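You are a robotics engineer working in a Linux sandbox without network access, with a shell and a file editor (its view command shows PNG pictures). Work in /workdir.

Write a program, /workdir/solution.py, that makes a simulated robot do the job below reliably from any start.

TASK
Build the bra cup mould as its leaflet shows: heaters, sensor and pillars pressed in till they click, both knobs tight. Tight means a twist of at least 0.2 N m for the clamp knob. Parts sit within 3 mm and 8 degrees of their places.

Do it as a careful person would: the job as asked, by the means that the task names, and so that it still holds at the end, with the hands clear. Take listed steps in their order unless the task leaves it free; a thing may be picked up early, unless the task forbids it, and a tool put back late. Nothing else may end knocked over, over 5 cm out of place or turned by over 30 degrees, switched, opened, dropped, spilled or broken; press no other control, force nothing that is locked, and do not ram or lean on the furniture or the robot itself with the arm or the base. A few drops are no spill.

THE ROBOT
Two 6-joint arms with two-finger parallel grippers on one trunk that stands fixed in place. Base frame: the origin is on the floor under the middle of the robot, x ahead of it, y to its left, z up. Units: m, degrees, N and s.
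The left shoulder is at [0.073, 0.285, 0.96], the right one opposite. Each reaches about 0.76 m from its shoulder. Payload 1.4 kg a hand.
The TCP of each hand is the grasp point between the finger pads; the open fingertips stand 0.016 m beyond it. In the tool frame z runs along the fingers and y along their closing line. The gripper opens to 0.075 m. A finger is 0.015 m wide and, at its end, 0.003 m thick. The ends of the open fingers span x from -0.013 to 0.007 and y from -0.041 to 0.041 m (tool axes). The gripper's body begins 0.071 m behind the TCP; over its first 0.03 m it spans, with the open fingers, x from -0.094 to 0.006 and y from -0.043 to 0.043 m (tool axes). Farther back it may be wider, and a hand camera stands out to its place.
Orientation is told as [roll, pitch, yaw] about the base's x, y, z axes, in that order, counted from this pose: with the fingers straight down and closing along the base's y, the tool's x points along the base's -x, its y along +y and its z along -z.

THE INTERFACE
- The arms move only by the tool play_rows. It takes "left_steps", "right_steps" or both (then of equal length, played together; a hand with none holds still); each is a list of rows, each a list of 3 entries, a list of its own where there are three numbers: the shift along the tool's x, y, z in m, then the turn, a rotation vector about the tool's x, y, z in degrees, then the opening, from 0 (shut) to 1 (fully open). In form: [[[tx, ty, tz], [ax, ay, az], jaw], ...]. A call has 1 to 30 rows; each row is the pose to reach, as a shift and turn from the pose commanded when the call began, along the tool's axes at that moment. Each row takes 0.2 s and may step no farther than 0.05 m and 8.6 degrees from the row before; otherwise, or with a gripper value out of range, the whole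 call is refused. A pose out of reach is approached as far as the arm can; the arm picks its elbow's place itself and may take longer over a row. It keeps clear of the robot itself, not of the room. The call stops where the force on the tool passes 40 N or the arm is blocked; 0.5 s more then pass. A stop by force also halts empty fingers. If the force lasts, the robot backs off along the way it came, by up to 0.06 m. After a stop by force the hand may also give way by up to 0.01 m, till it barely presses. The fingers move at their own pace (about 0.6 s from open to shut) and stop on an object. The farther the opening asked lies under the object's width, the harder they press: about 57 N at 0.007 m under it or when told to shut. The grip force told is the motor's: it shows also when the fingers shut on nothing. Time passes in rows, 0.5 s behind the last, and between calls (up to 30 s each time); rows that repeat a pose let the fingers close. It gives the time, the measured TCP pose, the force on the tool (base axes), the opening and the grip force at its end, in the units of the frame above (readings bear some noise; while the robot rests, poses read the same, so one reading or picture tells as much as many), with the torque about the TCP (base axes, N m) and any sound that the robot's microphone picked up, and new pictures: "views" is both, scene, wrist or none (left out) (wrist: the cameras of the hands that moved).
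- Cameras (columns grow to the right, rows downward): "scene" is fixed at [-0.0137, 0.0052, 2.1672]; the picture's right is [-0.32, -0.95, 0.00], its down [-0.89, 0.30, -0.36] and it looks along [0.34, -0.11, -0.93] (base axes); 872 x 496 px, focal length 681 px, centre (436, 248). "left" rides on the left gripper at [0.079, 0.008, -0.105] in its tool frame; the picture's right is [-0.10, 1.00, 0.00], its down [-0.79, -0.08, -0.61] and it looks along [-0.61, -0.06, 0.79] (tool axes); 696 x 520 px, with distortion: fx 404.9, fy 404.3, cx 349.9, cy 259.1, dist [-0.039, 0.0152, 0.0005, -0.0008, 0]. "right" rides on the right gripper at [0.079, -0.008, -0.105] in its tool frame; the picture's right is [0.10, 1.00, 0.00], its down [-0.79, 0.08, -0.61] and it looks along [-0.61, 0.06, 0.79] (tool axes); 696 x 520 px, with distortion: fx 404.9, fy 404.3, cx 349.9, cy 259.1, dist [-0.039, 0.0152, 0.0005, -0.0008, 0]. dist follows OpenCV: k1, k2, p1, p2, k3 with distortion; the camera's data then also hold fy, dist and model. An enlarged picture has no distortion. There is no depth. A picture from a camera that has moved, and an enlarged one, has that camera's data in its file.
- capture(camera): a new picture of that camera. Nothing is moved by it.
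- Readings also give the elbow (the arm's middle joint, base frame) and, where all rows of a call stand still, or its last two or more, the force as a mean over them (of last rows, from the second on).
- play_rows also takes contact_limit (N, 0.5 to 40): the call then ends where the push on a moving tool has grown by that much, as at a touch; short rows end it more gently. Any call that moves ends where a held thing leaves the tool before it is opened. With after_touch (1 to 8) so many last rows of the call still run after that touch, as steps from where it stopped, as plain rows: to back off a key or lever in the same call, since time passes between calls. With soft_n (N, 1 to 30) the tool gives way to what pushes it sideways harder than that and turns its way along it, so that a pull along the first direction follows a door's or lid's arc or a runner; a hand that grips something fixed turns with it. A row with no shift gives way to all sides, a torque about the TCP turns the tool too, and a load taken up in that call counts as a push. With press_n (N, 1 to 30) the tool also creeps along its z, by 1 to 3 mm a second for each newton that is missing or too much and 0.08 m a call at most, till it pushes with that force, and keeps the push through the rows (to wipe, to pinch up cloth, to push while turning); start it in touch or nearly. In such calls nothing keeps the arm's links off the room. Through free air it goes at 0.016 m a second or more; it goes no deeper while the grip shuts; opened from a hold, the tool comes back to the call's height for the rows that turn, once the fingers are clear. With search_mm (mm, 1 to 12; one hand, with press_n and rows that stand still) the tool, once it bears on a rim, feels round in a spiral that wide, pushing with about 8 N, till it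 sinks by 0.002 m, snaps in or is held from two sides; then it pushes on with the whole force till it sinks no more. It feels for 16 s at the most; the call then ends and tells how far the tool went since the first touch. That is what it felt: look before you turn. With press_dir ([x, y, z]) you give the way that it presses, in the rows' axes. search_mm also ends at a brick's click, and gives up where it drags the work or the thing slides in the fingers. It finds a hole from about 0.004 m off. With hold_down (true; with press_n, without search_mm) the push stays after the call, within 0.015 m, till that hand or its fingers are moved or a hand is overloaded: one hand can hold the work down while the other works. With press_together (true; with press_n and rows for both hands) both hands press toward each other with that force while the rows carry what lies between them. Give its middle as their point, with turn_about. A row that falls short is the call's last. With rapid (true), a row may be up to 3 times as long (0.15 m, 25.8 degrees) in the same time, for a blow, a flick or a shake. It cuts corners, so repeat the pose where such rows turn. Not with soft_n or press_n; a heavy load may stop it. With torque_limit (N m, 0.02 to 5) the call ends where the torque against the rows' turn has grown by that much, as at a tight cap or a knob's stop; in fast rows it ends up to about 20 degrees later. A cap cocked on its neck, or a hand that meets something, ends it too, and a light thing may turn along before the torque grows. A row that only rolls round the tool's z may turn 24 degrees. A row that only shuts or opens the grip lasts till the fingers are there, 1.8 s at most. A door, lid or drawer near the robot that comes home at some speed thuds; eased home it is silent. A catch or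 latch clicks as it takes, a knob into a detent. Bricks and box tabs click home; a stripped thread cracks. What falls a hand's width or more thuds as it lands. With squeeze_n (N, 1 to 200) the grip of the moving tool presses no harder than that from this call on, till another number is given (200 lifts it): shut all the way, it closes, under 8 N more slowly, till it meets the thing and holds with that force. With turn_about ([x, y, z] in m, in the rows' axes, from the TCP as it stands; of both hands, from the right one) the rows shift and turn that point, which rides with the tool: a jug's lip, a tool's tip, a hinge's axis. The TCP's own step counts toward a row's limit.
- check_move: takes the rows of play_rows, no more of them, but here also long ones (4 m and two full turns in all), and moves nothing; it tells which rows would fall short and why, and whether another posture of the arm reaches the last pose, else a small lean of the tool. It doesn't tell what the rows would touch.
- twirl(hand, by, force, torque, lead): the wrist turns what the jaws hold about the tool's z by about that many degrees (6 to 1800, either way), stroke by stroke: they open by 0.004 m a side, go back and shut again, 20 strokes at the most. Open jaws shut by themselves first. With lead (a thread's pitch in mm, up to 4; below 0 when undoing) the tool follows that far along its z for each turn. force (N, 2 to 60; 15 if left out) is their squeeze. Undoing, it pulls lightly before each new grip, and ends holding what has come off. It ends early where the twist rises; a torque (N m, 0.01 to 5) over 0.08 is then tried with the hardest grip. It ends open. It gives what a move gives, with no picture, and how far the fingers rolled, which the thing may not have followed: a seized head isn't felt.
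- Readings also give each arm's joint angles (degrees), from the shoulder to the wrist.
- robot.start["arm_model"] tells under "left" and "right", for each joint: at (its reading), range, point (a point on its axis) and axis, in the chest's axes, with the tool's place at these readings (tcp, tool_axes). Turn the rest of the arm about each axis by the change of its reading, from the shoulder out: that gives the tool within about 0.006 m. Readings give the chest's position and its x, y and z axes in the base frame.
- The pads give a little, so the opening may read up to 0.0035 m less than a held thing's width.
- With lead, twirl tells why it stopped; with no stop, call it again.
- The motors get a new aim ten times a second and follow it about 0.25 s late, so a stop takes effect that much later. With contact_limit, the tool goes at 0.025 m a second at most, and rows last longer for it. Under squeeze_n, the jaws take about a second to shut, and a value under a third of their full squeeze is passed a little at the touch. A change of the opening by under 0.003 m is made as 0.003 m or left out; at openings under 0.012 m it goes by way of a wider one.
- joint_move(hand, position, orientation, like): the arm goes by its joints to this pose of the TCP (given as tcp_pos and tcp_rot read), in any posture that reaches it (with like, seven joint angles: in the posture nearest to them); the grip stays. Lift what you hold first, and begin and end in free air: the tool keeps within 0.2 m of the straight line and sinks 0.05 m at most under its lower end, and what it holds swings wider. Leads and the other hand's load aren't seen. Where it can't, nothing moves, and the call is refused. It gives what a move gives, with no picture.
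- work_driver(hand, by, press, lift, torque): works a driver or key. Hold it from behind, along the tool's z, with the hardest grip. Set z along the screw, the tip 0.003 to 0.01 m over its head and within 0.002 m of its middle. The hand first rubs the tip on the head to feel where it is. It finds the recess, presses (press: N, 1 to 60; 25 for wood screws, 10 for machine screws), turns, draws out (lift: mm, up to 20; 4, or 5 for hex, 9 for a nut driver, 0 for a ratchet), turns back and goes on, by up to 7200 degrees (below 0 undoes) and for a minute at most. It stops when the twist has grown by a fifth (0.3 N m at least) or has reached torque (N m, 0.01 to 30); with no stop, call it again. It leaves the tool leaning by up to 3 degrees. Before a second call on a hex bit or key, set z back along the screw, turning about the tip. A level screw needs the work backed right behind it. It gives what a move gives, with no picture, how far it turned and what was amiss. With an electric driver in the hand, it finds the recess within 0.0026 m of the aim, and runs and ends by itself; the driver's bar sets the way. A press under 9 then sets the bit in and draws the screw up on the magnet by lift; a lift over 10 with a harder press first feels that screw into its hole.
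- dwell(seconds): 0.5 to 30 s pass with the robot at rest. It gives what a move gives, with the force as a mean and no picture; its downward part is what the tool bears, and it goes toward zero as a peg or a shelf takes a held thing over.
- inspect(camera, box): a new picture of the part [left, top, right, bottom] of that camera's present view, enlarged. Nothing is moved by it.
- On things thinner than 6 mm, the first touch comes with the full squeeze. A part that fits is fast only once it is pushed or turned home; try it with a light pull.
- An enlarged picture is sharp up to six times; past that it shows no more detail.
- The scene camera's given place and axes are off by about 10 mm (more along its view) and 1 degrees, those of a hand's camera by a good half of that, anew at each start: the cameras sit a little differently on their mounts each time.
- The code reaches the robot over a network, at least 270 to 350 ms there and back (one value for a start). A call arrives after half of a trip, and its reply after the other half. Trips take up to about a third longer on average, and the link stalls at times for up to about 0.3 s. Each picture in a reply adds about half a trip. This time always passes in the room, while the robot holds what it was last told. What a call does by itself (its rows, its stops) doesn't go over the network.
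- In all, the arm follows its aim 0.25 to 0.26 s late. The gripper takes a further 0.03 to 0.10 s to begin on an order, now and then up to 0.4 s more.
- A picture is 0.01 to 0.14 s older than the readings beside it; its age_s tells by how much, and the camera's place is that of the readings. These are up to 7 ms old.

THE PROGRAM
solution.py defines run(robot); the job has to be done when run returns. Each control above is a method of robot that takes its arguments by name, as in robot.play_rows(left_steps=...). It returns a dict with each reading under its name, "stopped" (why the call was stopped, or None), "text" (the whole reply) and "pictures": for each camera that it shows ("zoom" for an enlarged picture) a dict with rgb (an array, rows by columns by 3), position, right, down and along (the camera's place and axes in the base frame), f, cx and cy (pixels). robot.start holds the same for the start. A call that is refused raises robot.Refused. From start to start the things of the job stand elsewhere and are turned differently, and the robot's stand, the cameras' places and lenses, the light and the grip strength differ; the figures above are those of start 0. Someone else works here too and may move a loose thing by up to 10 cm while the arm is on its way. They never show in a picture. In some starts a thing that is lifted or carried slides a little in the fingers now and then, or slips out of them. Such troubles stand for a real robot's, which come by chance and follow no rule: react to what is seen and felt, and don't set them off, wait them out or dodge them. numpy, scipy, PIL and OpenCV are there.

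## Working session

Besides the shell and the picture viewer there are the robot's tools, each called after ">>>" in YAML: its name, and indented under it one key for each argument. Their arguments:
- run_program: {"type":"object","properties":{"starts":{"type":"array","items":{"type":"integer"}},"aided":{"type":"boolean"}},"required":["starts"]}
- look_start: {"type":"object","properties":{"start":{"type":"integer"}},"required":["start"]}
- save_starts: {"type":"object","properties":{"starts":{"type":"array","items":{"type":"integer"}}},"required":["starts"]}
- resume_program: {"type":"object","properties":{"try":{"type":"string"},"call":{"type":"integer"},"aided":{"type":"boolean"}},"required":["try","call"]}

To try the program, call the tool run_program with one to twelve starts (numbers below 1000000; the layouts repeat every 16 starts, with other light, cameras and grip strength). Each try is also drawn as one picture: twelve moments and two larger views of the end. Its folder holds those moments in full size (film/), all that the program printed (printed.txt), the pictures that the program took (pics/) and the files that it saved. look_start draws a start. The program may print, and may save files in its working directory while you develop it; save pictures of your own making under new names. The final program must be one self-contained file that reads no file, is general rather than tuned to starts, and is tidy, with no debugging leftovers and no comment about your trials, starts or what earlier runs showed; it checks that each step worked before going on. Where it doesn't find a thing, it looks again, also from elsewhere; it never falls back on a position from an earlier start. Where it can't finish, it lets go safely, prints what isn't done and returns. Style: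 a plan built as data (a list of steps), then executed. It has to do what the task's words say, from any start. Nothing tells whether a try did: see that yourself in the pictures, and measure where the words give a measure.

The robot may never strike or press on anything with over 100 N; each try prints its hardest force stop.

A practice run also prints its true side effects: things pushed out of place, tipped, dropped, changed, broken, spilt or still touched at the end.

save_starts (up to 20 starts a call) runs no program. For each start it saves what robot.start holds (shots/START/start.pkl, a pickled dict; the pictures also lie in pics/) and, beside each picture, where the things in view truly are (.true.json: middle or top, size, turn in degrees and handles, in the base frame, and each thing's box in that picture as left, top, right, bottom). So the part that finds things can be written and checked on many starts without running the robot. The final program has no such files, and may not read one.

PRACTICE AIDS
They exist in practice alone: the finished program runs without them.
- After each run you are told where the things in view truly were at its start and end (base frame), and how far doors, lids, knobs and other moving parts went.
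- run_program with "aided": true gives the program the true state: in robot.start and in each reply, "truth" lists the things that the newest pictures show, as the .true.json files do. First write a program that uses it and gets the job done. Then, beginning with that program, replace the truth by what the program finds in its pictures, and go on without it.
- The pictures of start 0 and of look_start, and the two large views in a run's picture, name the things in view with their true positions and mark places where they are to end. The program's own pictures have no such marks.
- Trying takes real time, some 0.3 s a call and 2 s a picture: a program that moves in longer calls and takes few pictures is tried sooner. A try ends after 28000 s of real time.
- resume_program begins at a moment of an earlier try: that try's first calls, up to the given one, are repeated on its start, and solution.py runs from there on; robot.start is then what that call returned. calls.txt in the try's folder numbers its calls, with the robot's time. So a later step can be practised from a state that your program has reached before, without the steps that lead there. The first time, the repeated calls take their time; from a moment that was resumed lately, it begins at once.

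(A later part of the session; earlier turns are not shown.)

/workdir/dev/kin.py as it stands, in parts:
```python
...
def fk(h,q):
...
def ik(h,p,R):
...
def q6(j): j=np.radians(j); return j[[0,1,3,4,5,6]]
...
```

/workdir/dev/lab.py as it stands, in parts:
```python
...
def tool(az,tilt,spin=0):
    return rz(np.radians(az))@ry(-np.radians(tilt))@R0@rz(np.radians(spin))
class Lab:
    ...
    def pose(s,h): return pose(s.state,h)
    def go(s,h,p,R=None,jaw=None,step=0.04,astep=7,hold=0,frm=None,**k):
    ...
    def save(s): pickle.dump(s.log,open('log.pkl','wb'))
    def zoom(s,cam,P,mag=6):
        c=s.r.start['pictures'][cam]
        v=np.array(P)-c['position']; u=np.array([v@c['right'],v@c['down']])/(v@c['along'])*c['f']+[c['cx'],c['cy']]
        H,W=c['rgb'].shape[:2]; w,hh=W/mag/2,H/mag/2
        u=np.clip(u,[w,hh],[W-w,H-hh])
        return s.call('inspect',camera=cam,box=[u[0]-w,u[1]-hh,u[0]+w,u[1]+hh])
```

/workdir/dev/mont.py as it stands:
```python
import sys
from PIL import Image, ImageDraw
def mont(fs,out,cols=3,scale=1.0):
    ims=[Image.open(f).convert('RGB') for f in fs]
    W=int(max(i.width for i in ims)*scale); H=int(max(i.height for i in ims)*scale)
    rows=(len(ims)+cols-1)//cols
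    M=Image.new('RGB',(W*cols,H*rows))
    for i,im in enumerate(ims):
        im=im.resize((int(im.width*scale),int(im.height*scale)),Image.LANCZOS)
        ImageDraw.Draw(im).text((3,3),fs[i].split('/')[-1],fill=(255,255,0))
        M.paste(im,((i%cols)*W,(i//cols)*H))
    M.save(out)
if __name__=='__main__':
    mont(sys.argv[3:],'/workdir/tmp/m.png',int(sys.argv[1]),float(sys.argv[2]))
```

View /workdir/tmp/m.png

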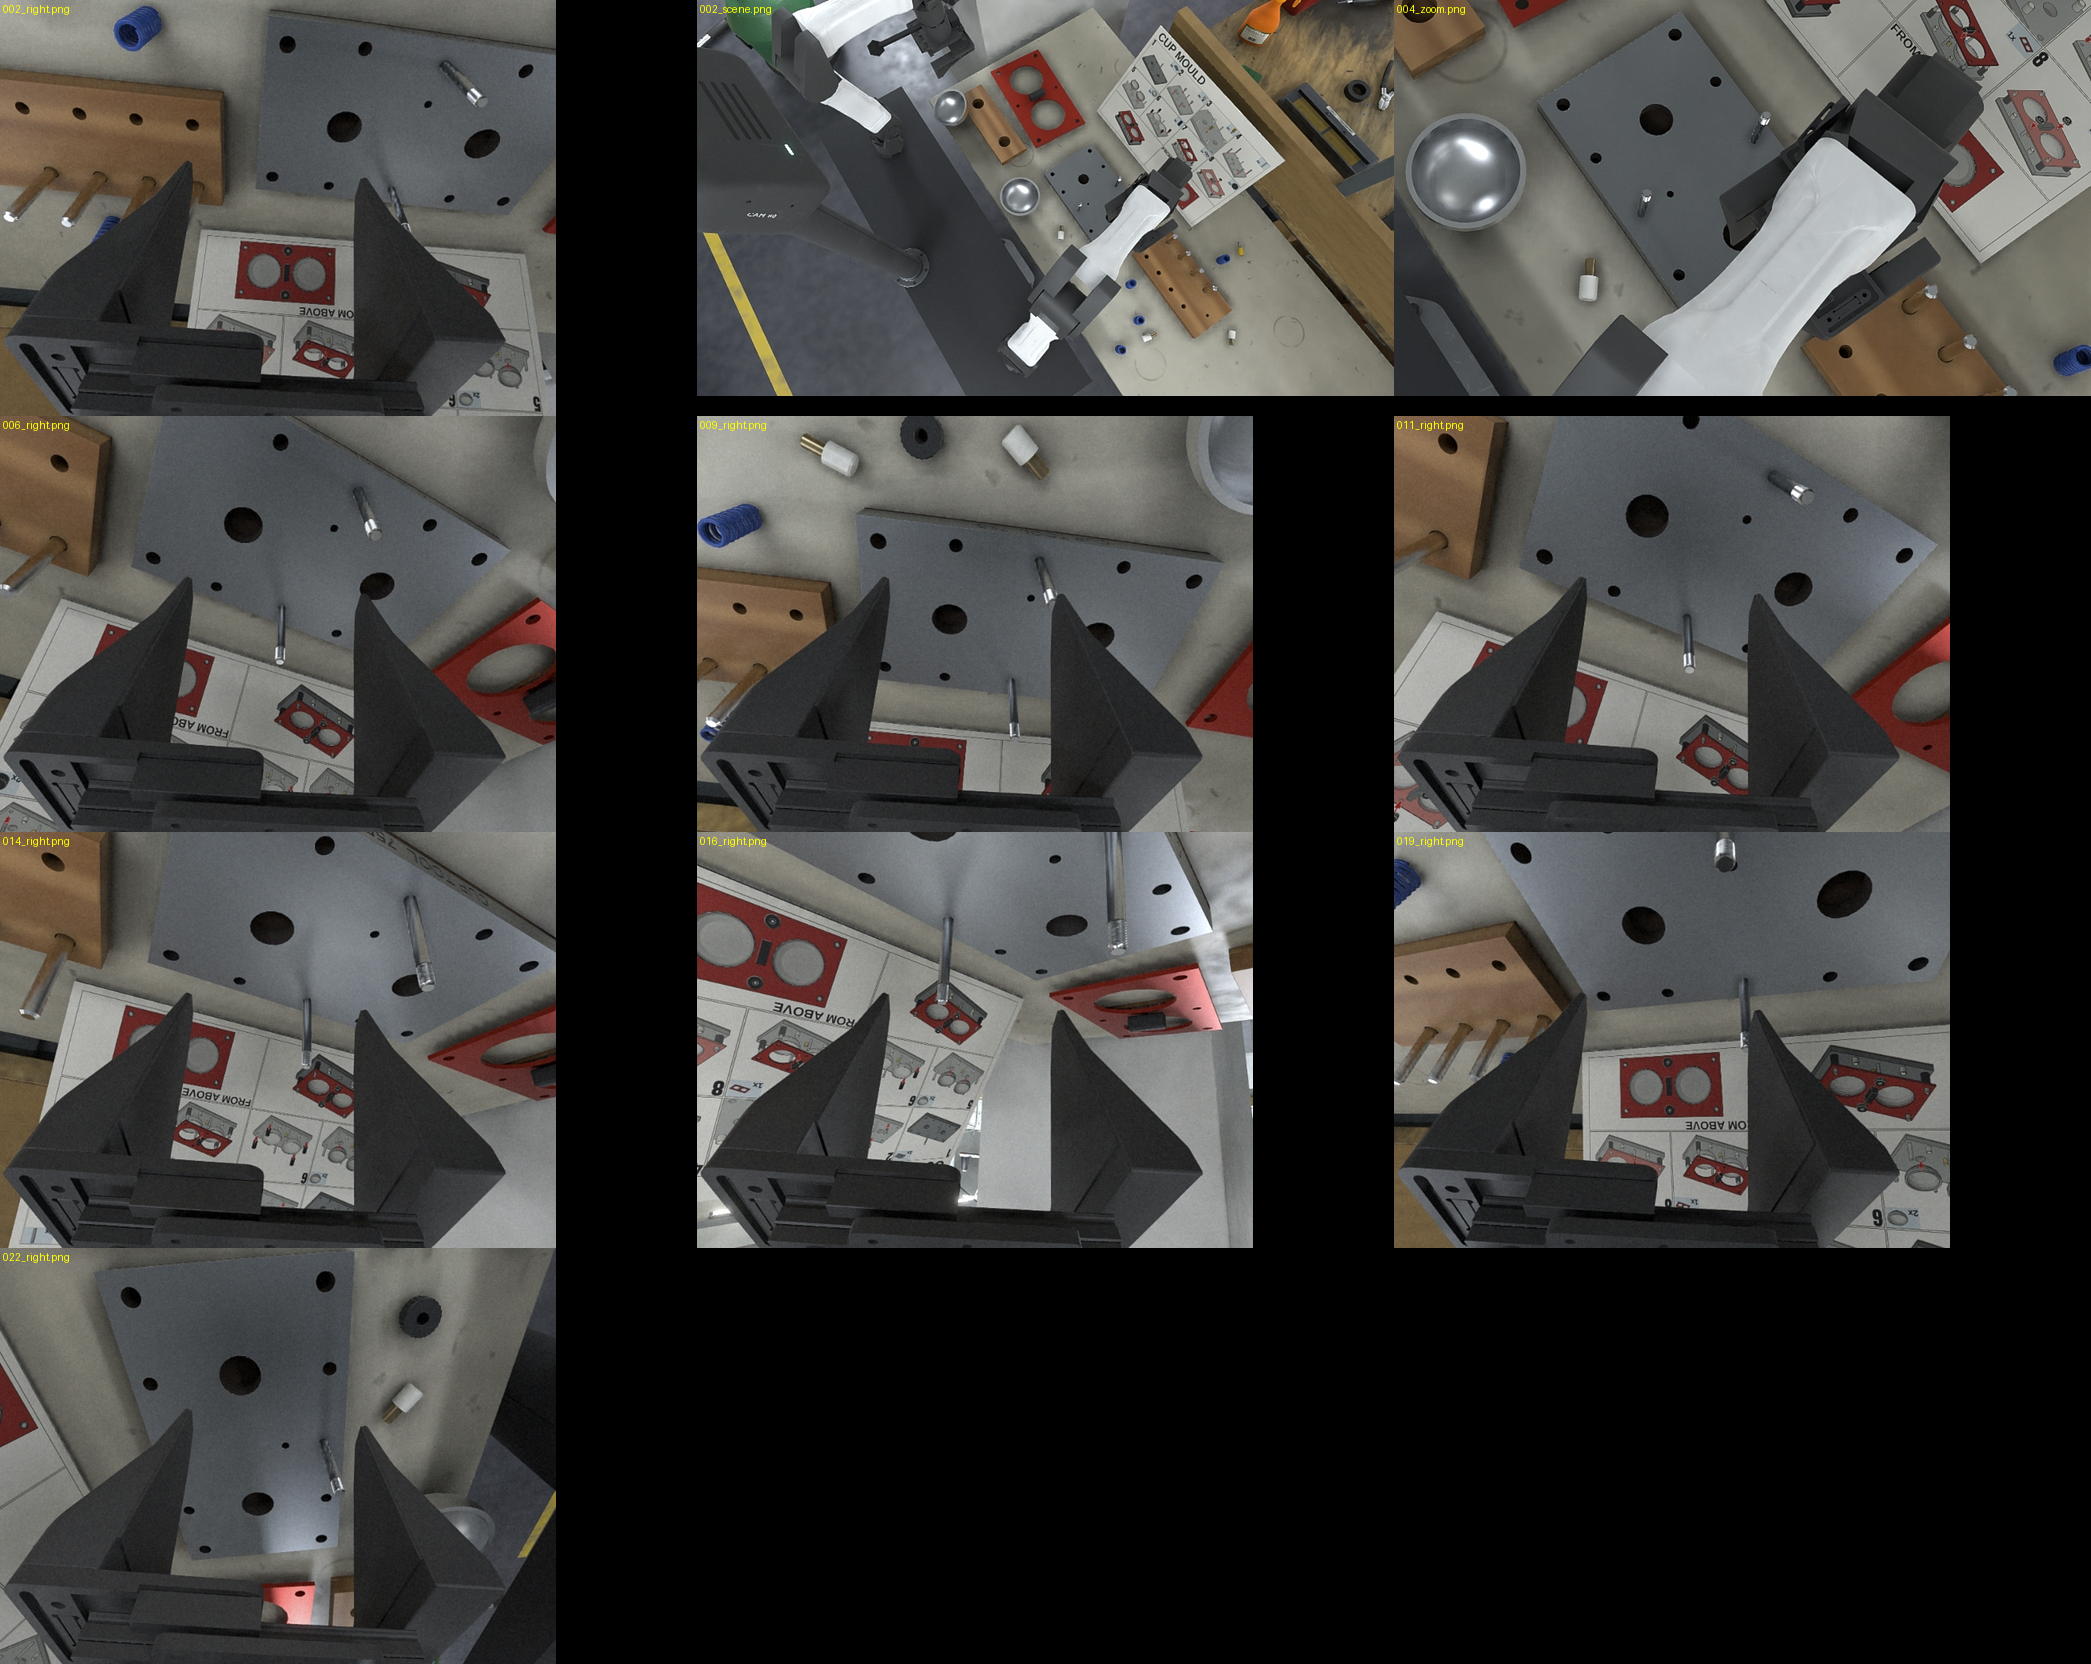

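```bash
cd /workdir; cat > dev/vis0.py <<'E'
import numpy as np, cv2, json
from PIL import Image
def load(path):
    c=json.load(open(path.replace('.png','.json')))
    c={k:(np.array(v,float) if isinstance(v,list) else v) for k,v in c.items()}
    c['rgb']=np.array(Image.open(path).convert('RGB'))
    return c
def Kof(c): return np.array([[c['f'],0,c['cx']],[0,c.get('fy',c['f']),c['cy']],[0,0,1.]]), np.array(c.get('dist',np.zeros(5)),float)
def Rof(c):
    M=np.stack([c['right'],c['down'],c['along']],1); u,_,v=np.linalg.svd(M); return u@v
def rays(c,uv):
    K,D=Kof(c); n=cv2.undistortPoints(np.array(uv,float).reshape(-1,1,2)+0.5,K,D).reshape(-1,2)
    return np.c_[n,np.ones(len(n))]@Rof(c).T
def onz(c,uv,z):
    d=rays(c,uv); return c['position']+d*((z-c['position'][2])/d[:,2:])
def proj(c,P):
    K,D=Kof(c); X=(np.array(P,float).reshape(-1,3)-c['position'])@Rof(c)
    return cv2.projectPoints(X,np.zeros(3),np.zeros(3),K,D)[0].reshape(-1,2)-0.5
def dark_blobs(rgb):
    g=cv2.GaussianBlur(rgb.astype(np.float32).mean(2),(0,0),0.7)
    bg=cv2.morphologyEx(g,cv2.MORPH_CLOSE,cv2.getStructuringElement(cv2.MORPH_ELLIPSE,(81,81)))
    bg=cv2.medianBlur(g.astype(np.uint8),101).astype(np.float32)
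    m=(g<0.6*bg).astype(np.uint8)
    out=[]
    for c in cv2.findContours(m,cv2.RETR_LIST,cv2.CHAIN_APPROX_NONE)[0]:
        if len(c)<12: continue
        e=cv2.fitEllipse(c); a=cv2.contourArea(c)
        if abs(a/(np.pi/4*e[1][0]*e[1][1]+1e-9)-1)<0.04 and min(e[1])>0.25*max(e[1]): out.append((e[0][0],e[0][1],e[1][0]+1,e[1][1]+1,c[:,0]))
    return out
E
cat > tmp/t.py <<'E'
import sys; sys.path.insert(0,'dev')
from vis0 import *
np.set_printoptions(precision=1,suppress=True,linewidth=200)
def show(f,z,extra=[],big=(0.025,0.035)):
    c=load(f); B=dark_blobs(c['rgb'])
    P=[];D=[]
    for b in B:
        q=onz(c,b[4],z)[:,:2]; (x,y),(a,bb),_=cv2.fitEllipse((q*1000).astype(np.float32)); P.append([x,y]); D.append([a,bb])
    return c,np.array(P),np.array(D)
c,P,D=show('runs/002_start0/pics/005_zoom.png',0.762)
big=P[(D.min(1)>24)&(D.max(1)<35)]; print(big)
o=big.mean(0); u=big[0]-big[1]; u/=np.linalg.norm(u); u*=np.sign(u[1]); v=np.array([u[1],-u[0]]); M=np.stack([v,u],1)
print(o,np.degrees(np.arctan2(v[1],v[0])))
for p,d in zip(P,D): print((p-o)@M,d)
print('corners',(onz(c,[[113,203],[633,41],[745,319]],0.762)[:,:2]*1000-o)@M)
print('stud foot',(onz(c,[[385,151],[469,374]],0.762)[:,:2]*1000-o)@M)
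for z in (0.82,0.83,0.84,0.85): print(z,((onz(c,[[386,99],[472,329]],z)[:,:2]*1000-o)@M).ravel())
for z in (0.74,0.745): print(z,((onz(c,[[743,332]],z)[:,:2]*1000-o)@M).ravel())
c,P,D=show('runs/002_start0/pics/007_zoom.png',0.765)
for p,d in zip(P,D): print(p,d)
print(onz(c,[[210,776-496],[597,719-496],[645,888-496],[246,950-496]],0.765)*1000)
print(onz(c,[[258,806-496],[336,794-496],[414,782-496],[492,770-496]],0.765)*1000)
print(onz(c,[[268,758-496],[350,745-496],[431,733-496],[512,721-496]],0.83)*1000)
c=load('runs/002_start0/pics/006_zoom.png')
q=onz(c,np.array([[1022,191],[1537,32],[1097,480],[1061,213],[1518,70],[1118,435],[1291,141],[1355,358],[1105,295],[1297,275],[1349,215],[1538,205]])-[872,0],0.758)*1000
print(q[:,:2]-[550,125])
E
python3 tmp/t.py
cat > solution.py <<'E'
import sys,os
sys.path.insert(0,'/workdir/dev')
from lab import *
def run(robot):
    L=Lab(robot)
    L.go('left',[0.25,0.35,1.0],tool(0,0))
    L.go('right',[0.30,-0.4,1.0],tool(0,0))
    L.zoom('scene',[0.45,-0.09,0.76],4)
    L.go('right',[0.455,-0.17,0.85],tool(0,10),jaw=0)
    L.go('right',[0.455,-0.17,0.85],tool(0,10),views='wrist')
    L.go('right',[0.455,-0.17,0.76],tool(0,10),contact_limit=10,step=0.01,views='wrist')
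    p,R=L.pose('right'); print(p)
    L.go('right',p+[-0.03,0,0],R,contact_limit=25,step=0.01,views='wrist')
    L.go('right',[0.455,-0.17,0.85],tool(0,10))
    L.go('right',[0.30,-0.4,1.0],tool(0,0))
    L.zoom('scene',[0.45,-0.09,0.76],4)
    L.save()
E
```

```text
[[ 491.7 -116.8]
 [ 492.9 -244.1]]
[ 492.3 -180.4] 0.5344243148073679
[-65.7  63.7] [9.7 9.9]
[-65.7 -63.7] [ 9.8 10. ]
[-29.9   0. ] [5.8 5.9]
[ -61.7 -121.3] [11.8 11.9]
[-0.  63.6] [29.5 29.8]
[ 61.8 121.4] [11.8 11.9]
[  0.  -63.6] [29.7 29.8]
[65.8 63.7] [ 9.8 10. ]
[  14.  -189.2] [11.1 11.3]
[ 65.6 -63.5] [9.7 9.9]
[  61.7 -121.3] [11.8 11.9]
[127.4  53.2] [12.2 14.7]
corners [[  79.6  136. ]
 [  78.3 -137.6]
 [ -78.9 -136.6]]
stud foot [[ 62.1   0.1]
 [-61.7  -0.3]]
0.82 [ 64.2  -1.3 -59.6  -1.1]
0.83 [ 60.    0.1 -62.9   0.3]
0.84 [ 55.8   1.5 -66.2   1.7]
0.85 [ 51.5   2.9 -69.5   3.1]
0.74 [ -78.3 -138.3]
0.745 [ -79.7 -137.1]
[ 506.9 -368.8] [10.8 11.1]
[ 557.4 -242.9] [9.6 9.9]
[ 499.2 -417.7] [10.9 11.1]
[ 491.4 -466.7] [10.7 11. ]
[ 553.9 -300.5] [11.6 11.8]
[ 483.6 -515.6] [10.9 11. ]
[ 510.1 -570. ] [7.1 7.3]
[ 790.6 -365.9] [6.  8.3]
[[ 604.  -358.9  765. ]
 [ 564.1 -603.7  765. ]
 [ 447.9 -584.8  765. ]
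 [ 487.  -338.5  765. ]]
[[ 575.1 -379.8  765. ]
 [ 567.5 -428.8  765. ]
 [ 559.8 -477.9  765. ]
 [ 552.1 -527.2  765. ]]
[[ 575.6 -378.9  830. ]
 [ 568.1 -428.5  830. ]
 [ 560.2 -477.4  830. ]
 [ 552.3 -526.6  830. ]]
[[  77.9  141.9]
 [  79.6 -132.4]
 [ -83.3  139.6]
 [  59.8  125.6]
 [  62.  -117.1]
 [ -64.1  124.5]
 [  60.9    4.6]
 [ -62.7    2.9]
 [   9.5  114.2]
 [ -10.9   19.6]
 [  12.1  -13.5]
 [ -13.3 -106.4]]
```

```bash
cd /workdir; cat > tmp/t.py <<'E'
import sys; sys.path.insert(0,'dev')
from vis0 import *
np.set_printoptions(precision=1,suppress=True,linewidth=200)
def show(f,z):
    c=load(f); B=dark_blobs(c['rgb'])
    for b in B:
        q=onz(c,b[4],z)[:,:2]; (x,y),(a,bb),_=cv2.fitEllipse((q*1000).astype(np.float32)); print(np.array([x,y,a,bb]))
show('runs/003_start13/pics/004_zoom.png',0.761)
print()
show('runs/003_start13/pics/002_right.png',0.761)
print()
show('runs/003_start13/pics/011_right.png',0.761)
E
python3 tmp/t.py
```

```text
[ 441.7 -278.3   10.4   10.7]
[ 363.2 -145.3    9.3    9.7]
[399.1 -81.8   5.4   5.7]
[ 455.6 -126.9   12.4   27.1]
[363.8 -18.1   9.3   9.5]
[429.  -18.5  29.   29.3]
[367.8  39.6  11.2  11.3]
[494.3 -18.8   9.4   9.7]
[661.7 -86.2   5.8   6.8]
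[661.7 -86.    6.8   8.7]
[490.7  38.9  11.1  11.5]
[717.  -91.9  15.2  25.5]
[391.1 141.6   9.4  11.5]

[535.3  64.5  12.4  13.4]
[538.    1.1  10.3  11.2]
[ 533.6 -137.1   10.3   10.5]
[ 527.  -198.2   12.1   12.7]
[463.9  -3.3  30.8  33.2]
[ 471.8 -275.1   10.7   11.4]
[ 470.7 -325.3   10.6   11.1]
[ 460.5 -138.1   30.4   32. ]
[ 469.8 -375.    10.6   11.1]
[ 468.8 -424.1   10.5   11.4]
[429.7 -72.2   6.1   6.3]
[393.   -7.2  10.   10.5]
[ 390.7 -139.     9.8   10.2]
[ 393.7 -197.4   11.8   12. ]

[ 515.9 -137.4    9.6   10.2]
[450.9  -6.6  30.   31.7]
[ 509.5 -195.4   11.8   12.3]
[388.6  51.4  11.8  12.3]
[418.8 -72.9   5.6   5.9]
[383.7  -8.8   9.8  10. ]
[ 447.6 -137.    29.4   30.2]
[ 458.1 -267.    10.8   10.9]
```

```bash
cd /workdir; cat > solution.py <<'E'
import sys,os
sys.path.insert(0,'/workdir/dev')
from lab import *
def run(robot):
    L=Lab(robot)
    L.go('left',[0.25,0.35,1.0],tool(0,0))
    L.go('right',[0.30,-0.4,1.0],tool(0,0))
    L.zoom('scene',[0.43,-0.08,0.76],4)
    L.go('right',[0.445,-0.138,0.86],tool(0,0),jaw=0)
    L.go('right',[0.445,-0.138,0.80],tool(0,0))
    L.go('right',[0.445,-0.138,0.80],tool(0,0),views='wrist')
    L.go('right',[0.445,-0.138,0.765],tool(0,0),contact_limit=10,step=0.01,views='wrist')
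    p,R=L.pose('right'); print(p)
    L.go('right',p+[-0.05,0,0],R,contact_limit=30,step=0.01,views='wrist')
    p,R=L.pose('right'); print(p)
    L.go('right',p+[0.006,0,0],R)
    L.go('right',p+[0.006,0,0.1],R)
    L.go('right',[0.30,-0.4,1.0],tool(0,0))
    L.zoom('scene',[0.43,-0.08,0.76],4)
    L.save()
E
```

```text
(no output)
```

>>> run_program:
  starts: [13]
  aided: true

```text
start 13: the program ran to its end; ended at 20 s after 12 calls; force stops 0; side effects: none; picture: runs/004_start13/film.png
truly, at the start (base frame, m): die spring middle [0.342, -0.397, 0.763], turned -179.0 degrees; die spring middle [0.613, -0.398, 0.763], turned 108.0 degrees; die spring middle [0.263, -0.427, 0.763], turned -54.0 degrees; die spring middle [0.378, -0.316, 0.763], turned 125.0 degrees; cup die middle [0.254, 0.343, 0.771], turned 87.0 degrees; cup die middle [0.267, 0.024, 0.768], turned -114.0 degrees; clamp frame middle [0.474, 0.259, 0.766], turned -94.0 degrees; guide pillar middle [0.524, -0.282, 0.787], turned -90.0 degrees; guide pillar middle [0.524, -0.332, 0.787], turned -90.0 degrees; guide pillar middle [0.524, -0.382, 0.787], turned -90.0 degrees; guide pillar middle [0.525, -0.432, 0.787], turned -90.0 degrees; heater cartridge middle [0.343, -0.444, 0.748], turned -104.0 degrees; heater cartridge middle [0.309, -0.107, 0.748], turned -39.0 degrees; heater cartridge middle [0.51, -0.56, 0.748], turned 134.0 degrees; heater cartridge middle [0.324, -0.243, 0.748], turned 158.0 degrees; heat sensor middle [0.676, -0.402, 0.746], turned -30.0 degrees
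truly, at the end (base frame, m): die spring middle [0.342, -0.397, 0.763], turned -179.0 degrees; die spring middle [0.613, -0.398, 0.763], turned 108.0 degrees; die spring middle [0.263, -0.427, 0.763], turned -54.0 degrees; die spring middle [0.378, -0.316, 0.763], turned 125.0 degrees; cup die middle [0.254, 0.343, 0.771], turned 87.0 degrees; cup die middle [0.267, 0.024, 0.768], turned -114.0 degrees; clamp frame middle [0.474, 0.259, 0.766], turned -94.0 degrees; guide pillar middle [0.524, -0.282, 0.787], turned -90.0 degrees; guide pillar middle [0.524, -0.332, 0.787], turned -90.0 degrees; guide pillar middle [0.524, -0.382, 0.787], turned -90.0 degrees; guide pillar middle [0.525, -0.432, 0.787], turned -90.0 degrees; heater cartridge middle [0.343, -0.444, 0.748], turned -104.0 degrees; heater cartridge middle [0.309, -0.107, 0.748], turned -39.0 degrees; heater cartridge middle [0.51, -0.56, 0.748], turned 134.0 degrees; heater cartridge middle [0.324, -0.243, 0.748], turned 158.0 degrees; heat sensor middle [0.676, -0.402, 0.746], turned -30.0 degrees
left t2.3 err [-3.5  0.2 -1.9] [0.8 0.9 0.3] F [-0.9, -0.1, -1.5] w 0.075 None
right t3.8 err [-0.3  0.5 -2.8] [-0.2 -0.5 -0.1] F [-2.6, 1.3, -2.3] w 0.075 None
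right t6.9 err [-0.3  3.   6.9] [ 1.  -0.2  0.1] F [-3.6, -1.7, -0.3] w 0.0 None
right t8.2 err [2.8 0.5 4.8] [-0.   0.1  0.1] F [-3.5, -1.3, 1.0] w 0.0 None
right t9.2 err [-1.7 -1.6 -3.1] [-0.2  0.5  0. ] F [-0.1, -0.1, 0.5] w 0.0 None
right t11.5 err [-0.6 -0.5  5. ] [ 0.1 -0.3  0.1] F [0.4, -0.4, 3.6] w 0.0 None
[ 0.4444 -0.1385  0.77  ]
right t14.5 err [34.4  2.4 -6.5] [ 1.2 -6.6 -0.6] F [7.1, -0.5, 2.4] w 0.0 None
[ 0.4288 -0.1361  0.7635]
right t15.8 err [-6.2 -0.4 -0.7] [-0.2  0.3 -0. ] F [0.7, -1.3, -0.7] w 0.0 None
right t17.2 err [-20.5  -7.9 -13.6] [-2.9  7.3  0. ] F [-0.7, -1.2, -1.6] w 0.0 None
right t19.7 err [ 4.3  1.5 -4.2] [0.7 0.6 0.2] F [-0.2, -0.3, 0.3] w 0.0 None
```

```bash
cd /workdir; ls runs/004_start13/pics/*.png; cat > tmp/t.py <<'E'
import sys; sys.path.insert(0,'dev')
from vis0 import *
import glob,pickle
from kin import *
np.set_printoptions(precision=2,suppress=True,linewidth=200)
for f in sorted(glob.glob('runs/004_start13/pics/*zoom.png')):
    c=load(f); B=dark_blobs(c['rgb'])
    print(np.array([b[:2] for b in B]).ravel())
for n,k,r in pickle.load(open('runs/004_start13/log.pkl','rb')):
    if n=='play_rows': print(r['right_joint angles'],r['right_wrist_force'],r['right_torque'], r['text'].split('\n')[0], [l for l in r['text'].split('\n') if not l.startswith(('left_','right_','chest','time'))])
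E
python3 tmp/t.py; python3 dev/mont.py 3 0.7 $(ls runs/004_start13/pics/*.png | grep -v 000_)
```

```text
runs/004_start13/pics/000_left.png
runs/004_start13/pics/000_right.png
runs/004_start13/pics/000_scene.png
runs/004_start13/pics/003_zoom.png
runs/004_start13/pics/007_right.png
runs/004_start13/pics/008_right.png
runs/004_start13/pics/009_right.png
runs/004_start13/pics/015_zoom.png
[404.69 416.09 667.39 374.2  506.96 348.34 861.35 294.72 390.27 280.99 607.1  281.61 266.14 220.97 798.54 217.59 862.88 162.94 863.06 163.11 367.   156.65 211.73 131.93 466.02  93.3  835.94  87.82
 836.17  87.74 786.91  29.31 786.82  29.19 398.42  14.77]
[404.25 416.3  667.1  374.65 506.54 348.58 861.33 294.64 389.79 281.08 606.87 282.08 798.49 217.5  265.83 220.82 798.5  217.63 862.95 162.92 863.   163.17 737.04 142.72 366.74 156.82 211.58 131.88
 465.86  93.58 835.98  87.86 836.14  87.76 786.89  29.24 786.86  29.21 398.37  15.03]
[2.9, -3.8, 0.0, 105.9, 77.0, 89.4, 2.8] [-0.1, 0.4, -0.2] [-0.02, 0.04, 0.01] time: 2.3 ["left joints allow a turn about the tool's z of: [110.0, -140.0]"]
[-19.3, 5.7, 0.0, 94.6, 79.1, 90.0, -19.3] [-2.6, 1.3, -2.3] [-0.02, -0.04, -0.01] time: 3.8 ["right joints allow a turn about the tool's z of: [140.0, -100.0]"]
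[20.7, 45.3, 0.0, 67.1, 67.0, 89.1, 20.6] [-3.6, -1.7, -0.3] [0.05, -0.04, 0.01] time: 6.9 ["right joints allow a turn about the tool's z of: [100.0, -140.0]"]
[20.6, 50.4, 0.0, 72.6, 57.1, 90.0, 20.6] [-3.5, -1.3, 1.0] [0.01, -0.02, -0.01] time: 8.2 ["right joints allow a turn about the tool's z of: [100.0, -140.0]"]
[20.6, 50.5, 0.0, 74.4, 55.6, 90.0, 20.6] [-0.1, -0.1, 0.5] [0.01, 0.06, -0.01] time: 9.2 ["right joints allow a turn about the tool's z of: [100.0, -140.0]"]
[20.7, 52.6, 0.0, 77.0, 50.1, 90.0, 20.6] [0.4, -0.4, 3.6] [0.01, -0.04, 0.01] time: 11.5 ["right joints allow a turn about the tool's z of: [100.0, -140.0]"]
[22.2, 44.6, 0.0, 93.0, 35.4, 91.5, 22.6] [7.1, -0.5, 2.4] [0.04, 0.07, 0.0] time: 14.5 ["right joints allow a turn about the tool's z of: [90.0, -150.0]"]
[22.1, 44.9, 0.0, 92.7, 35.9, 91.5, 22.6] [0.7, -1.3, -0.7] [0.07, -0.06, 0.01] time: 15.8 ["right joints allow a turn about the tool's z of: [90.0, -140.0]"]
[21.9, 40.1, 0.0, 80.3, 60.6, 91.4, 22.3] [-0.7, -1.2, -1.6] [-0.02, -0.03, 0.0] time: 17.2 ["right joints allow a turn about the tool's z of: [90.0, -140.0]"]
[-19.1, 7.8, 0.0, 92.7, 80.2, 89.6, -19.2] [-0.2, -0.3, 0.3] [-0.04, 0.04, -0.03] time: 19.7 ["right joints allow a turn about the tool's z of: [140.0, -100.0]"]
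```

View /workdir/tmp/m.png

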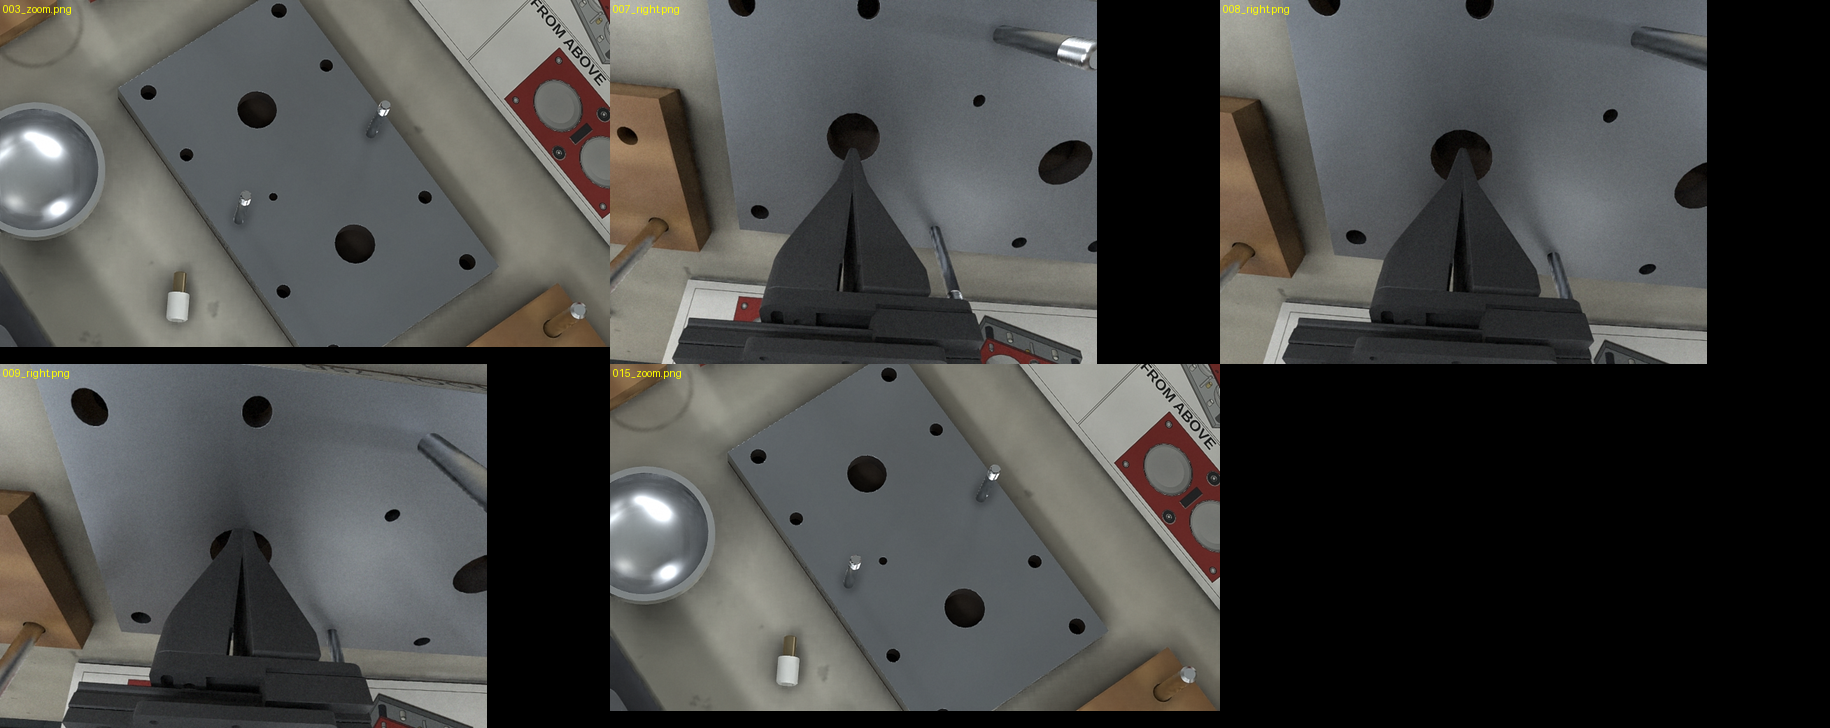

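```bash
cd /workdir; cat >> dev/lab.py <<'E'
    def cgo(s,h,p,R=None,**k):
        """move the tracked command"""
        p0,Ra=s.cmd[h]
        if R is None: R=Ra
        r=s.go(h,p,R,frm=(p0,Ra),**k); s.cmd[h]=(np.array(p,float),R)
        s.log[-1][2]['cmd']=(h,np.array(p,float),R)
        return r
def jac(h,q):
    p,R=fk(h,q); J=np.zeros((6,6))
    for i in range(6):
        d=q.copy(); d[i]+=1e-6; p1,R1=fk(h,d)
        J[:3,i]=(p1-p)/1e-6; J[3:,i]=Ro.from_matrix(R1@R.T).as_rotvec()/1e-6
    return J
E
cat > solution.py <<'E'
import sys,os
sys.path.insert(0,'/workdir/dev')
from lab import *
def run(robot):
    L=Lab(robot)
    L.cgo('left',[0.25,0.35,1.0],tool(0,0))
    L.cgo('right',[0.445,-0.138,0.86],tool(0,0),jaw=0)
    L.cgo('right',[0.445,-0.138,0.80])
    L.cgo('right',[0.445,-0.138,0.80])
    L.cgo('right',[0.445,-0.138,0.76],hold=3)
    for y in (0.02,0.04,0.02,0,-0.02,-0.04,-0.02,0):
        L.cgo('right',[0.445,-0.138+y,0.76],hold=3)
    for x in (0.02,0.04,0.06,0.08,0.1,0.12):
        L.cgo('right',[0.445-x,-0.138,0.76],hold=3)
    L.cgo('right',[0.425,-0.138,0.76],hold=3)
    L.cgo('right',[0.425,-0.138,0.9],hold=3)
    L.cgo('right',[0.30,-0.4,1.0],tool(0,0))
    L.zoom('scene',[0.43,-0.08,0.76],4)
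    # free air: slow small steps to see the friction
    L.cgo('right',[0.45,-0.3,0.95],tool(0,30),hold=3)
    for i in range(3):
        for d in (2,4,6,8,10,8,6,4,2,0,-2,-4,-2,0):
            L.cgo('right',np.array([0.45,-0.3,0.95])+np.eye(3)[i]*d/1000,hold=0)
    L.save()
E
```

```text
(no output)
```

>>> run_program:
  starts: [13]

```text
start 13: the program ran to its end; ended at 86 s after 66 calls; force stops 0; side effects: none; picture: runs/005_start13/film.png
truly, at the start (base frame, m): die spring middle [0.342, -0.397, 0.763], turned -179.0 degrees; die spring middle [0.613, -0.398, 0.763], turned 108.0 degrees; die spring middle [0.263, -0.427, 0.763], turned -54.0 degrees; die spring middle [0.378, -0.316, 0.763], turned 125.0 degrees; cup die middle [0.254, 0.343, 0.771], turned 87.0 degrees; cup die middle [0.267, 0.024, 0.768], turned -114.0 degrees; clamp frame middle [0.474, 0.259, 0.766], turned -94.0 degrees; guide pillar middle [0.524, -0.282, 0.787], turned -90.0 degrees; guide pillar middle [0.524, -0.332, 0.787], turned -90.0 degrees; guide pillar middle [0.524, -0.382, 0.787], turned -90.0 degrees; guide pillar middle [0.525, -0.432, 0.787], turned -90.0 degrees; heater cartridge middle [0.343, -0.444, 0.748], turned -104.0 degrees; heater cartridge middle [0.309, -0.107, 0.748], turned -39.0 degrees; heater cartridge middle [0.51, -0.56, 0.748], turned 134.0 degrees; heater cartridge middle [0.324, -0.243, 0.748], turned 158.0 degrees; heat sensor middle [0.676, -0.402, 0.746], turned -30.0 degrees
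truly, at the end (base frame, m): die spring middle [0.342, -0.397, 0.763], turned -179.0 degrees; die spring middle [0.613, -0.398, 0.763], turned 108.0 degrees; die spring middle [0.263, -0.427, 0.763], turned -54.0 degrees; die spring middle [0.378, -0.316, 0.763], turned 125.0 degrees; cup die middle [0.254, 0.343, 0.771], turned 87.0 degrees; cup die middle [0.267, 0.024, 0.768], turned -114.0 degrees; clamp frame middle [0.474, 0.259, 0.766], turned -94.0 degrees; guide pillar middle [0.524, -0.282, 0.787], turned -90.0 degrees; guide pillar middle [0.524, -0.332, 0.787], turned -90.0 degrees; guide pillar middle [0.524, -0.382, 0.787], turned -90.0 degrees; guide pillar middle [0.525, -0.432, 0.787], turned -90.0 degrees; heater cartridge middle [0.343, -0.444, 0.748], turned -104.0 degrees; heater cartridge middle [0.309, -0.107, 0.748], turned -39.0 degrees; heater cartridge middle [0.51, -0.56, 0.748], turned 134.0 degrees; heater cartridge middle [0.324, -0.243, 0.748], turned 158.0 degrees; heat sensor middle [0.676, -0.402, 0.746], turned -30.0 degrees
1.  0.2] F [1.9, -0.4, 1.1] w 0.0 None
right t54.2 err [ 1.  0. -2.] [0.3 0.9 0.2] F [2.2, 0.2, 0.5] w 0.0 None
right t55.2 err [-1.  -0.1 -2.3] [0.3 0.9 0.2] F [0.7, -0.7, -0.6] w 0.0 None
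right t56.3 err [-2.9  0.  -2.4] [0.3 0.9 0.2] F [-0.6, 0.0, -0.1] w 0.0 None
right t57.3 err [-2.9 -0.8 -2.4] [0.2 0.9 0.3] F [-0.1, -0.5, 0.6] w 0.0 None
right t58.4 err [-3.  -0.5 -2.4] [0.2 0.9 0.4] F [-1.2, 0.6, -1.9] w 0.0 None
right t59.4 err [-2.8 -0.4 -2.3] [0.3 0.9 0.4] F [0.0, -0.8, 0.5] w 0.0 None
right t60.5 err [-2.9 -0.3 -2.6] [0.3 0.9 0.4] F [-0.5, -1.1, -1.2] w 0.0 None
right t61.5 err [-2.8 -0.4 -2.4] [0.3 0.9 0.3] F [-0.9, -0.2, -0.5] w 0.0 None
right t62.6 err [-2.7  0.7 -2.3] [0.3 0.8 0.3] F [-0.5, -0.4, -0.6] w 0.0 None
right t63.6 err [-2.5  1.9 -2.2] [0.3 0.8 0.2] F [-0.9, -0.2, -0.5] w 0.0 None
right t64.7 err [-1.8  3.3 -2. ] [0.3 0.7 0.1] F [0.2, 0.1, 0.0] w 0.0 None
right t65.7 err [-2.   3.7 -2.1] [0.3 0.7 0. ] F [0.0, 0.1, 0.2] w 0.0 None
right t66.8 err [-2.1  2.8 -1.8] [ 0.1  0.7 -0.2] F [0.5, -0.1, 0.4] w 0.0 None
right t67.8 err [-1.9  1.8 -1.8] [ 0.   0.7 -0.1] F [-0.3, 0.7, -0.4] w 0.0 None
right t68.9 err [-1.7  1.7 -2. ] [-0.1  0.6 -0.1] F [0.8, 1.2, -0.2] w 0.0 None
right t70.0 err [-1.7  0.4 -2. ] [-0.2  0.6 -0.2] F [-0.5, 0.6, -0.8] w 0.0 None
right t71.1 err [-1.8  0.1 -2. ] [-0.2  0.6  0. ] F [-0.4, -0.9, 0.8] w 0.0 None
right t72.1 err [-1.9 -0.2 -3.6] [-0.2  0.6  0. ] F [-1.0, 0.3, -1.0] w 0.0 None
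right t73.1 err [-1.6 -0.5 -5.1] [-0.2  0.6 -0.1] F [-1.6, 0.3, -2.8] w 0.0 None
right t74.2 err [-1.1 -0.3 -5.1] [-0.2  0.6  0. ] F [-0.5, -0.3, -1.3] w 0.0 None
right t75.2 err [-0.9 -0.8 -5.1] [-0.2  0.6 -0.1] F [-0.9, -0.4, -0.5] w 0.0 None
right t76.3 err [-1.1 -0.1 -5.5] [-0.2  0.6  0. ] F [-0.3, 0.8, -0.2] w 0.0 None
right t77.3 err [-1.  -1.1 -3.8] [-0.1  0.6 -0. ] F [-0.5, -0.2, -0.3] w 0.0 None
right t78.4 err [-0.7 -0.1 -1.5] [-0.2  0.6  0. ] F [0.8, -0.4, 0.3] w 0.0 None
right t79.4 err [-0.9 -1.3  0.3] [-0.1  0.6 -0.1] F [1.0, 0.2, 0.0] w 0.0 None
right t80.5 err [ 0.4 -1.6  2.4] [-0.1  0.3 -0.1] F [0.3, -0.2, 0.3] w 0.0 None
right t81.5 err [ 0.  -1.8  2.3] [-0.1  0.3 -0.1] F [0.0, -0.2, 1.6] w 0.0 None
right t82.6 err [-0.3 -1.2  1.6] [-0.2  0.3 -0.1] F [0.1, 0.1, 1.4] w 0.0 None
right t83.6 err [ 0.4 -0.3  2.5] [-0.2  0.1  0. ] F [0.2, -0.1, 0.0] w 0.0 None
right t84.7 err [ 0.2 -0.9  0.7] [-0.2  0.1 -0.1] F [-0.8, 1.1, 0.7] w 0.0 None
right t85.7 err [ 0.2 -0.8 -1.4] [-0.1  0.1 -0. ] F [-0.8, -0.4, 0.2] w 0.0 None
```

```bash
cd /workdir; cat > tmp/t.py <<'E'
import sys; sys.path.insert(0,'dev')
from lab import *
from vis0 import *
import glob
np.set_printoptions(precision=2,suppress=True,linewidth=200)
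for f in sorted(glob.glob('runs/005_start13/pics/*zoom.png')):
    c=load(f); B=dark_blobs(c['rgb'])
    print(np.array([b[:2] for b in B]).ravel())
for i,(n,k,r) in enumerate(pickle.load(open('runs/005_start13/log.pkl','rb'))):
    if 'cmd' in r and r['cmd'][0]=='right' and i<40:
        h,p,R=r['cmd']; qc=ik(h,p,R); q=q6(r['right_joint angles'])
        F=np.r_[r.get('right_mean force',r['right_wrist_force']),r['right_torque']]
        print(i,np.array(r['right_tcp_pos'])*1000,'dq',np.degrees(qc-q),'tau',-jac(h,q).T@F,'F',F[:3])
E
python3 tmp/t.py
```

```text
[396.41 418.52 660.19 380.76 499.82 352.3  861.36 294.67 601.37 287.03 384.36 283.07 261.21 220.93 798.52 217.66 862.91 163.06 862.98 163.15 363.25 158.36 208.32 131.1  463.3   96.56 835.98  87.86
 836.19  87.76 786.89  29.24 786.86  29.21 397.21  17.11]
1 [ 445.4 -136.5  862.8] dq [ 0.09  0.75 -0.58  0.64  0.7   0.29] tau [-0.24 -1.   -1.63 -1.08  0.04  0.09] F [-4.6 -1.4 -1.4]
2 [ 447.9 -133.7  807.4] dq [-0.11  0.62  0.8  -0.42  0.7   0.09] tau [-0.    0.43  0.22 -0.04  0.06  0.02] F [0.1 0.  1.1]
3 [ 447.6 -133.8  807.4] dq [-0.11  0.62  0.8  -0.52  0.7   0.09] tau [ 0.11  0.27  0.11 -0.07 -0.09  0.03] F [ 0.03 -0.33  0.76]
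4 [ 448.9 -133.7  773.6] dq [-0.11  1.1   1.36 -1.76  0.7   0.09] tau [ 0.03  2.67  1.48 -0.03  0.04 -0.  ] F [0.77 0.22 6.22]
5 [ 446.9 -129.5  773. ] dq [ 1.09  1.95 -0.47 -1.48 -0.8   0.89] tau [ 1.05  1.14 -0.38 -1.03 -0.34  0.16] F [-2.43 -3.76  4.45]
6 [ 446.1 -125.8  773. ] dq [ 1.91  1.86 -0.51 -3.15 -3.6   1.51] tau [ 2.32  0.79 -0.84 -1.35 -0.88  0.26] F [-2.34 -6.9   4.17]
7 [ 446.9 -128.   773.2] dq [ 0.19  0.85  1.53 -3.48 -2.8   0.39] tau [ 0.63  2.91  1.97  0.31 -0.25  0.01] F [ 2.79 -0.34  6.1 ]
8 [ 445.2 -136.1  769.9] dq [-0.41  0.7   1.16 -1.96 -0.6  -0.21] tau [-0.1   2.52  1.87  0.41  0.07 -0.1 ] F [2.44 1.4  5.11]
9 [ 444.8 -145.4  768.9] dq [-0.99  0.58  1.13 -1.21  1.5  -0.59] tau [-0.93  2.44  1.91  0.55  0.43 -0.12] F [1.84 3.1  4.67]
10 [ 444.3 -150.1  769.3] dq [-1.93  0.66  1.09 -0.26  4.2  -1.13] tau [-2.17  2.17  1.92  0.63  0.98 -0.26] F [1.56 6.18 3.98]
11 [ 443.1 -147.5  769.3] dq [-0.09  1.58 -0.67  0.09  3.5   0.01] tau [-0.88  0.73 -0.29 -0.65  0.46 -0.03] F [-3.05  1.02  2.93]
12 [ 443.2 -141.6  768.3] dq [ 0.59  1.3  -0.34 -1.16  0.8   0.49] tau [ 0.22  0.64 -0.65 -1.   -0.05  0.11] F [-3.21 -1.96  3.33]
13 [ 431.7 -136.6  760.9] dq [ 0.31 -0.56  1.37 -0.11  0.4   0.41] tau [ 0.44  1.78  1.83  0.78 -0.08 -0.02] F [3.74 0.45 2.73]
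14 [ 429.2 -135.   762.2] dq [ 0.81 -0.1   1.49  3.21 -0.1   0.61] tau [ 0.61  1.71  2.33  1.24 -0.2   0.03] F [5.5  0.63 1.76]
15 [ 428.3 -133.6  764. ] dq [ 1.2   0.1   1.89  6.61 -1.4   0.7 ] tau [ 1.36  1.91  2.93  1.64 -0.43  0.05] F [ 7.5  -0.43  1.52]
16 [ 427.5 -132.1  765.9] dq [ 1.7   0.09  2.57  9.64 -2.9   0.9 ] tau [ 2.1   1.7   3.55  2.19 -0.78  0.11] F [10.41 -1.19 -0.11]
17 [ 426.4 -130.9  767.7] dq [ 2.22  0.23  2.7  13.37 -4.5   1.12] tau [ 2.77  1.13  4.04  2.77 -1.03  0.11] F [13.38 -1.61 -2.97]
18 [ 420.6 -128.2  771.5] dq [ 2.57  0.6   2.63 16.28 -5.8   1.27] tau [ 3.26  1.33  4.59  3.05 -1.29  0.14] F [15.12 -2.12 -3.15]
19 [ 426.9 -137.7  761.8] dq [-0.29  0.84 -0.93  1.19 -0.9  -0.19] tau [-0.06 -0.08 -0.66 -0.57 -0.01  0.04] F [-2.15 -0.8   0.92]
20 [ 423.3 -139.4  893.4] dq [-0.19 -0.87 -0.2  -0.03 -0.7  -0.09] tau [-0.1  -0.25 -0.13  0.05 -0.02  0.04] F [-0.02  0.13 -0.7 ]
21 [ 299.5 -400.6  991.2] dq [-0.3  -0.68 -1.45  1.22 -0.8  -0.4 ] tau [-0.24 -0.1  -0.2  -0.08  0.18 -0.06] F [-0.1  1.1 -0.5]
23 [ 449.4 -300.6  956.6] dq [ 0.3   0.72  0.59 -0.81  0.4   0.3 ] tau [ 0.1   0.24  0.27  0.08 -0.03  0.03] F [ 0.23 -0.32  0.73]
24 [ 449.5 -300.8  952.7] dq [ 0.3   0.55 -0.   -0.64  0.4   0.3 ] tau [ 0.08  0.07  0.11  0.03 -0.02 -0.  ] F [ 0.2 -0.2  0.3]
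25 [ 449.4 -300.8  950.8] dq [ 0.3   0.68 -0.51 -0.57  0.4   0.3 ] tau [ 0.12  0.09 -0.15 -0.19 -0.02 -0.  ] F [-0.9 -0.3  0.3]
26 [ 450.9 -300.8  948.2] dq [ 0.2   0.5  -0.71 -0.49  0.4   0.3 ] tau [-0.14 -0.45 -0.93 -0.57  0.04  0.01] F [-2.   0.3 -1.1]
27 [ 454.7 -300.9  950.4] dq [ 0.3   0.53 -0.42 -0.32  0.4   0.3 ] tau [ 0.01 -0.   -0.39 -0.34 -0.01  0.04] F [-1.5 -0.1  0. ]
28 [ 456.5 -300.7  950.4] dq [ 0.3   0.66 -0.53 -0.23  0.4   0.3 ] tau [ 0.18 -0.45 -1.21 -0.81 -0.05  0.07] F [-3.1 -0.6 -1.1]
29 [ 456.5 -300.5  950.7] dq [ 0.2   0.23 -0.02 -0.32  0.4   0.3 ] tau [ 0.3   0.09  0.18  0.12 -0.1   0.08] F [ 0.4 -0.9  0.2]
30 [ 456.6 -300.6  951. ] dq [ 0.2  -0.2   0.49 -0.49  0.4   0.3 ] tau [ 0.12  0.01  0.6   0.49 -0.06  0.06] F [ 2.3 -0.4  0.1]
31 [ 455.2 -300.7  949.2] dq [ 0.2  -0.62  0.69 -0.57  0.4   0.3 ] tau [-0.22  0.12  0.49  0.36  0.12 -0.06] F [1.5 0.6 0.3]
32 [ 452.4 -300.3  946.8] dq [ 0.2  -0.95  0.7  -0.64  0.4   0.2 ] tau [ 0.07  0.1   0.53  0.39 -0.04  0.02] F [ 1.7 -0.2  0.3]
33 [ 450.8 -300.2  948.3] dq [ 0.2  -0.88  0.79 -0.81  0.4   0.2 ] tau [ 0.5   0.31  1.06  0.76 -0.2   0.02] F [ 3.  -1.2  0.7]
34 [ 448.6 -299.8  946.9] dq [ 0.1  -1.01  0.79 -0.68  0.4   0.2 ] tau [ 0.11  0.41  0.86  0.51 -0.04  0.06] F [ 1.9 -0.4  1.1]
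35 [ 447. -300.  948.] dq [ 0.1  -0.94  0.98 -0.84  0.4   0.2 ] tau [-0.07  0.15  0.7   0.49  0.05 -0.03] F [2.2 0.2 0.5]
36 [ 447.  -300.1  947.7] dq [ 0.2  -0.61  0.49 -0.78  0.4   0.3 ] tau [ 0.28 -0.16  0.05  0.17 -0.12  0.02] F [ 0.7 -0.7 -0.6]
37 [ 447.1 -300.   947.6] dq [ 0.1  -0.18 -0.11 -0.61  0.4   0.2 ] tau [-0.01 -0.03 -0.19 -0.14  0.    0.01] F [-0.6  0.  -0.1]
38 [ 447.1 -298.8  947.6] dq [ 0.33 -0.18 -0.11 -0.61  0.47  0.39] tau [ 0.13  0.17  0.12 -0.03 -0.04  0.07] F [-0.1 -0.5  0.6]
39 [ 447.  -296.5  947.6] dq [ 0.26 -0.18 -0.01 -0.61  0.53  0.48] tau [-0.23 -0.71 -0.95 -0.43  0.11 -0.04] F [-1.2  0.6 -1.9]
```

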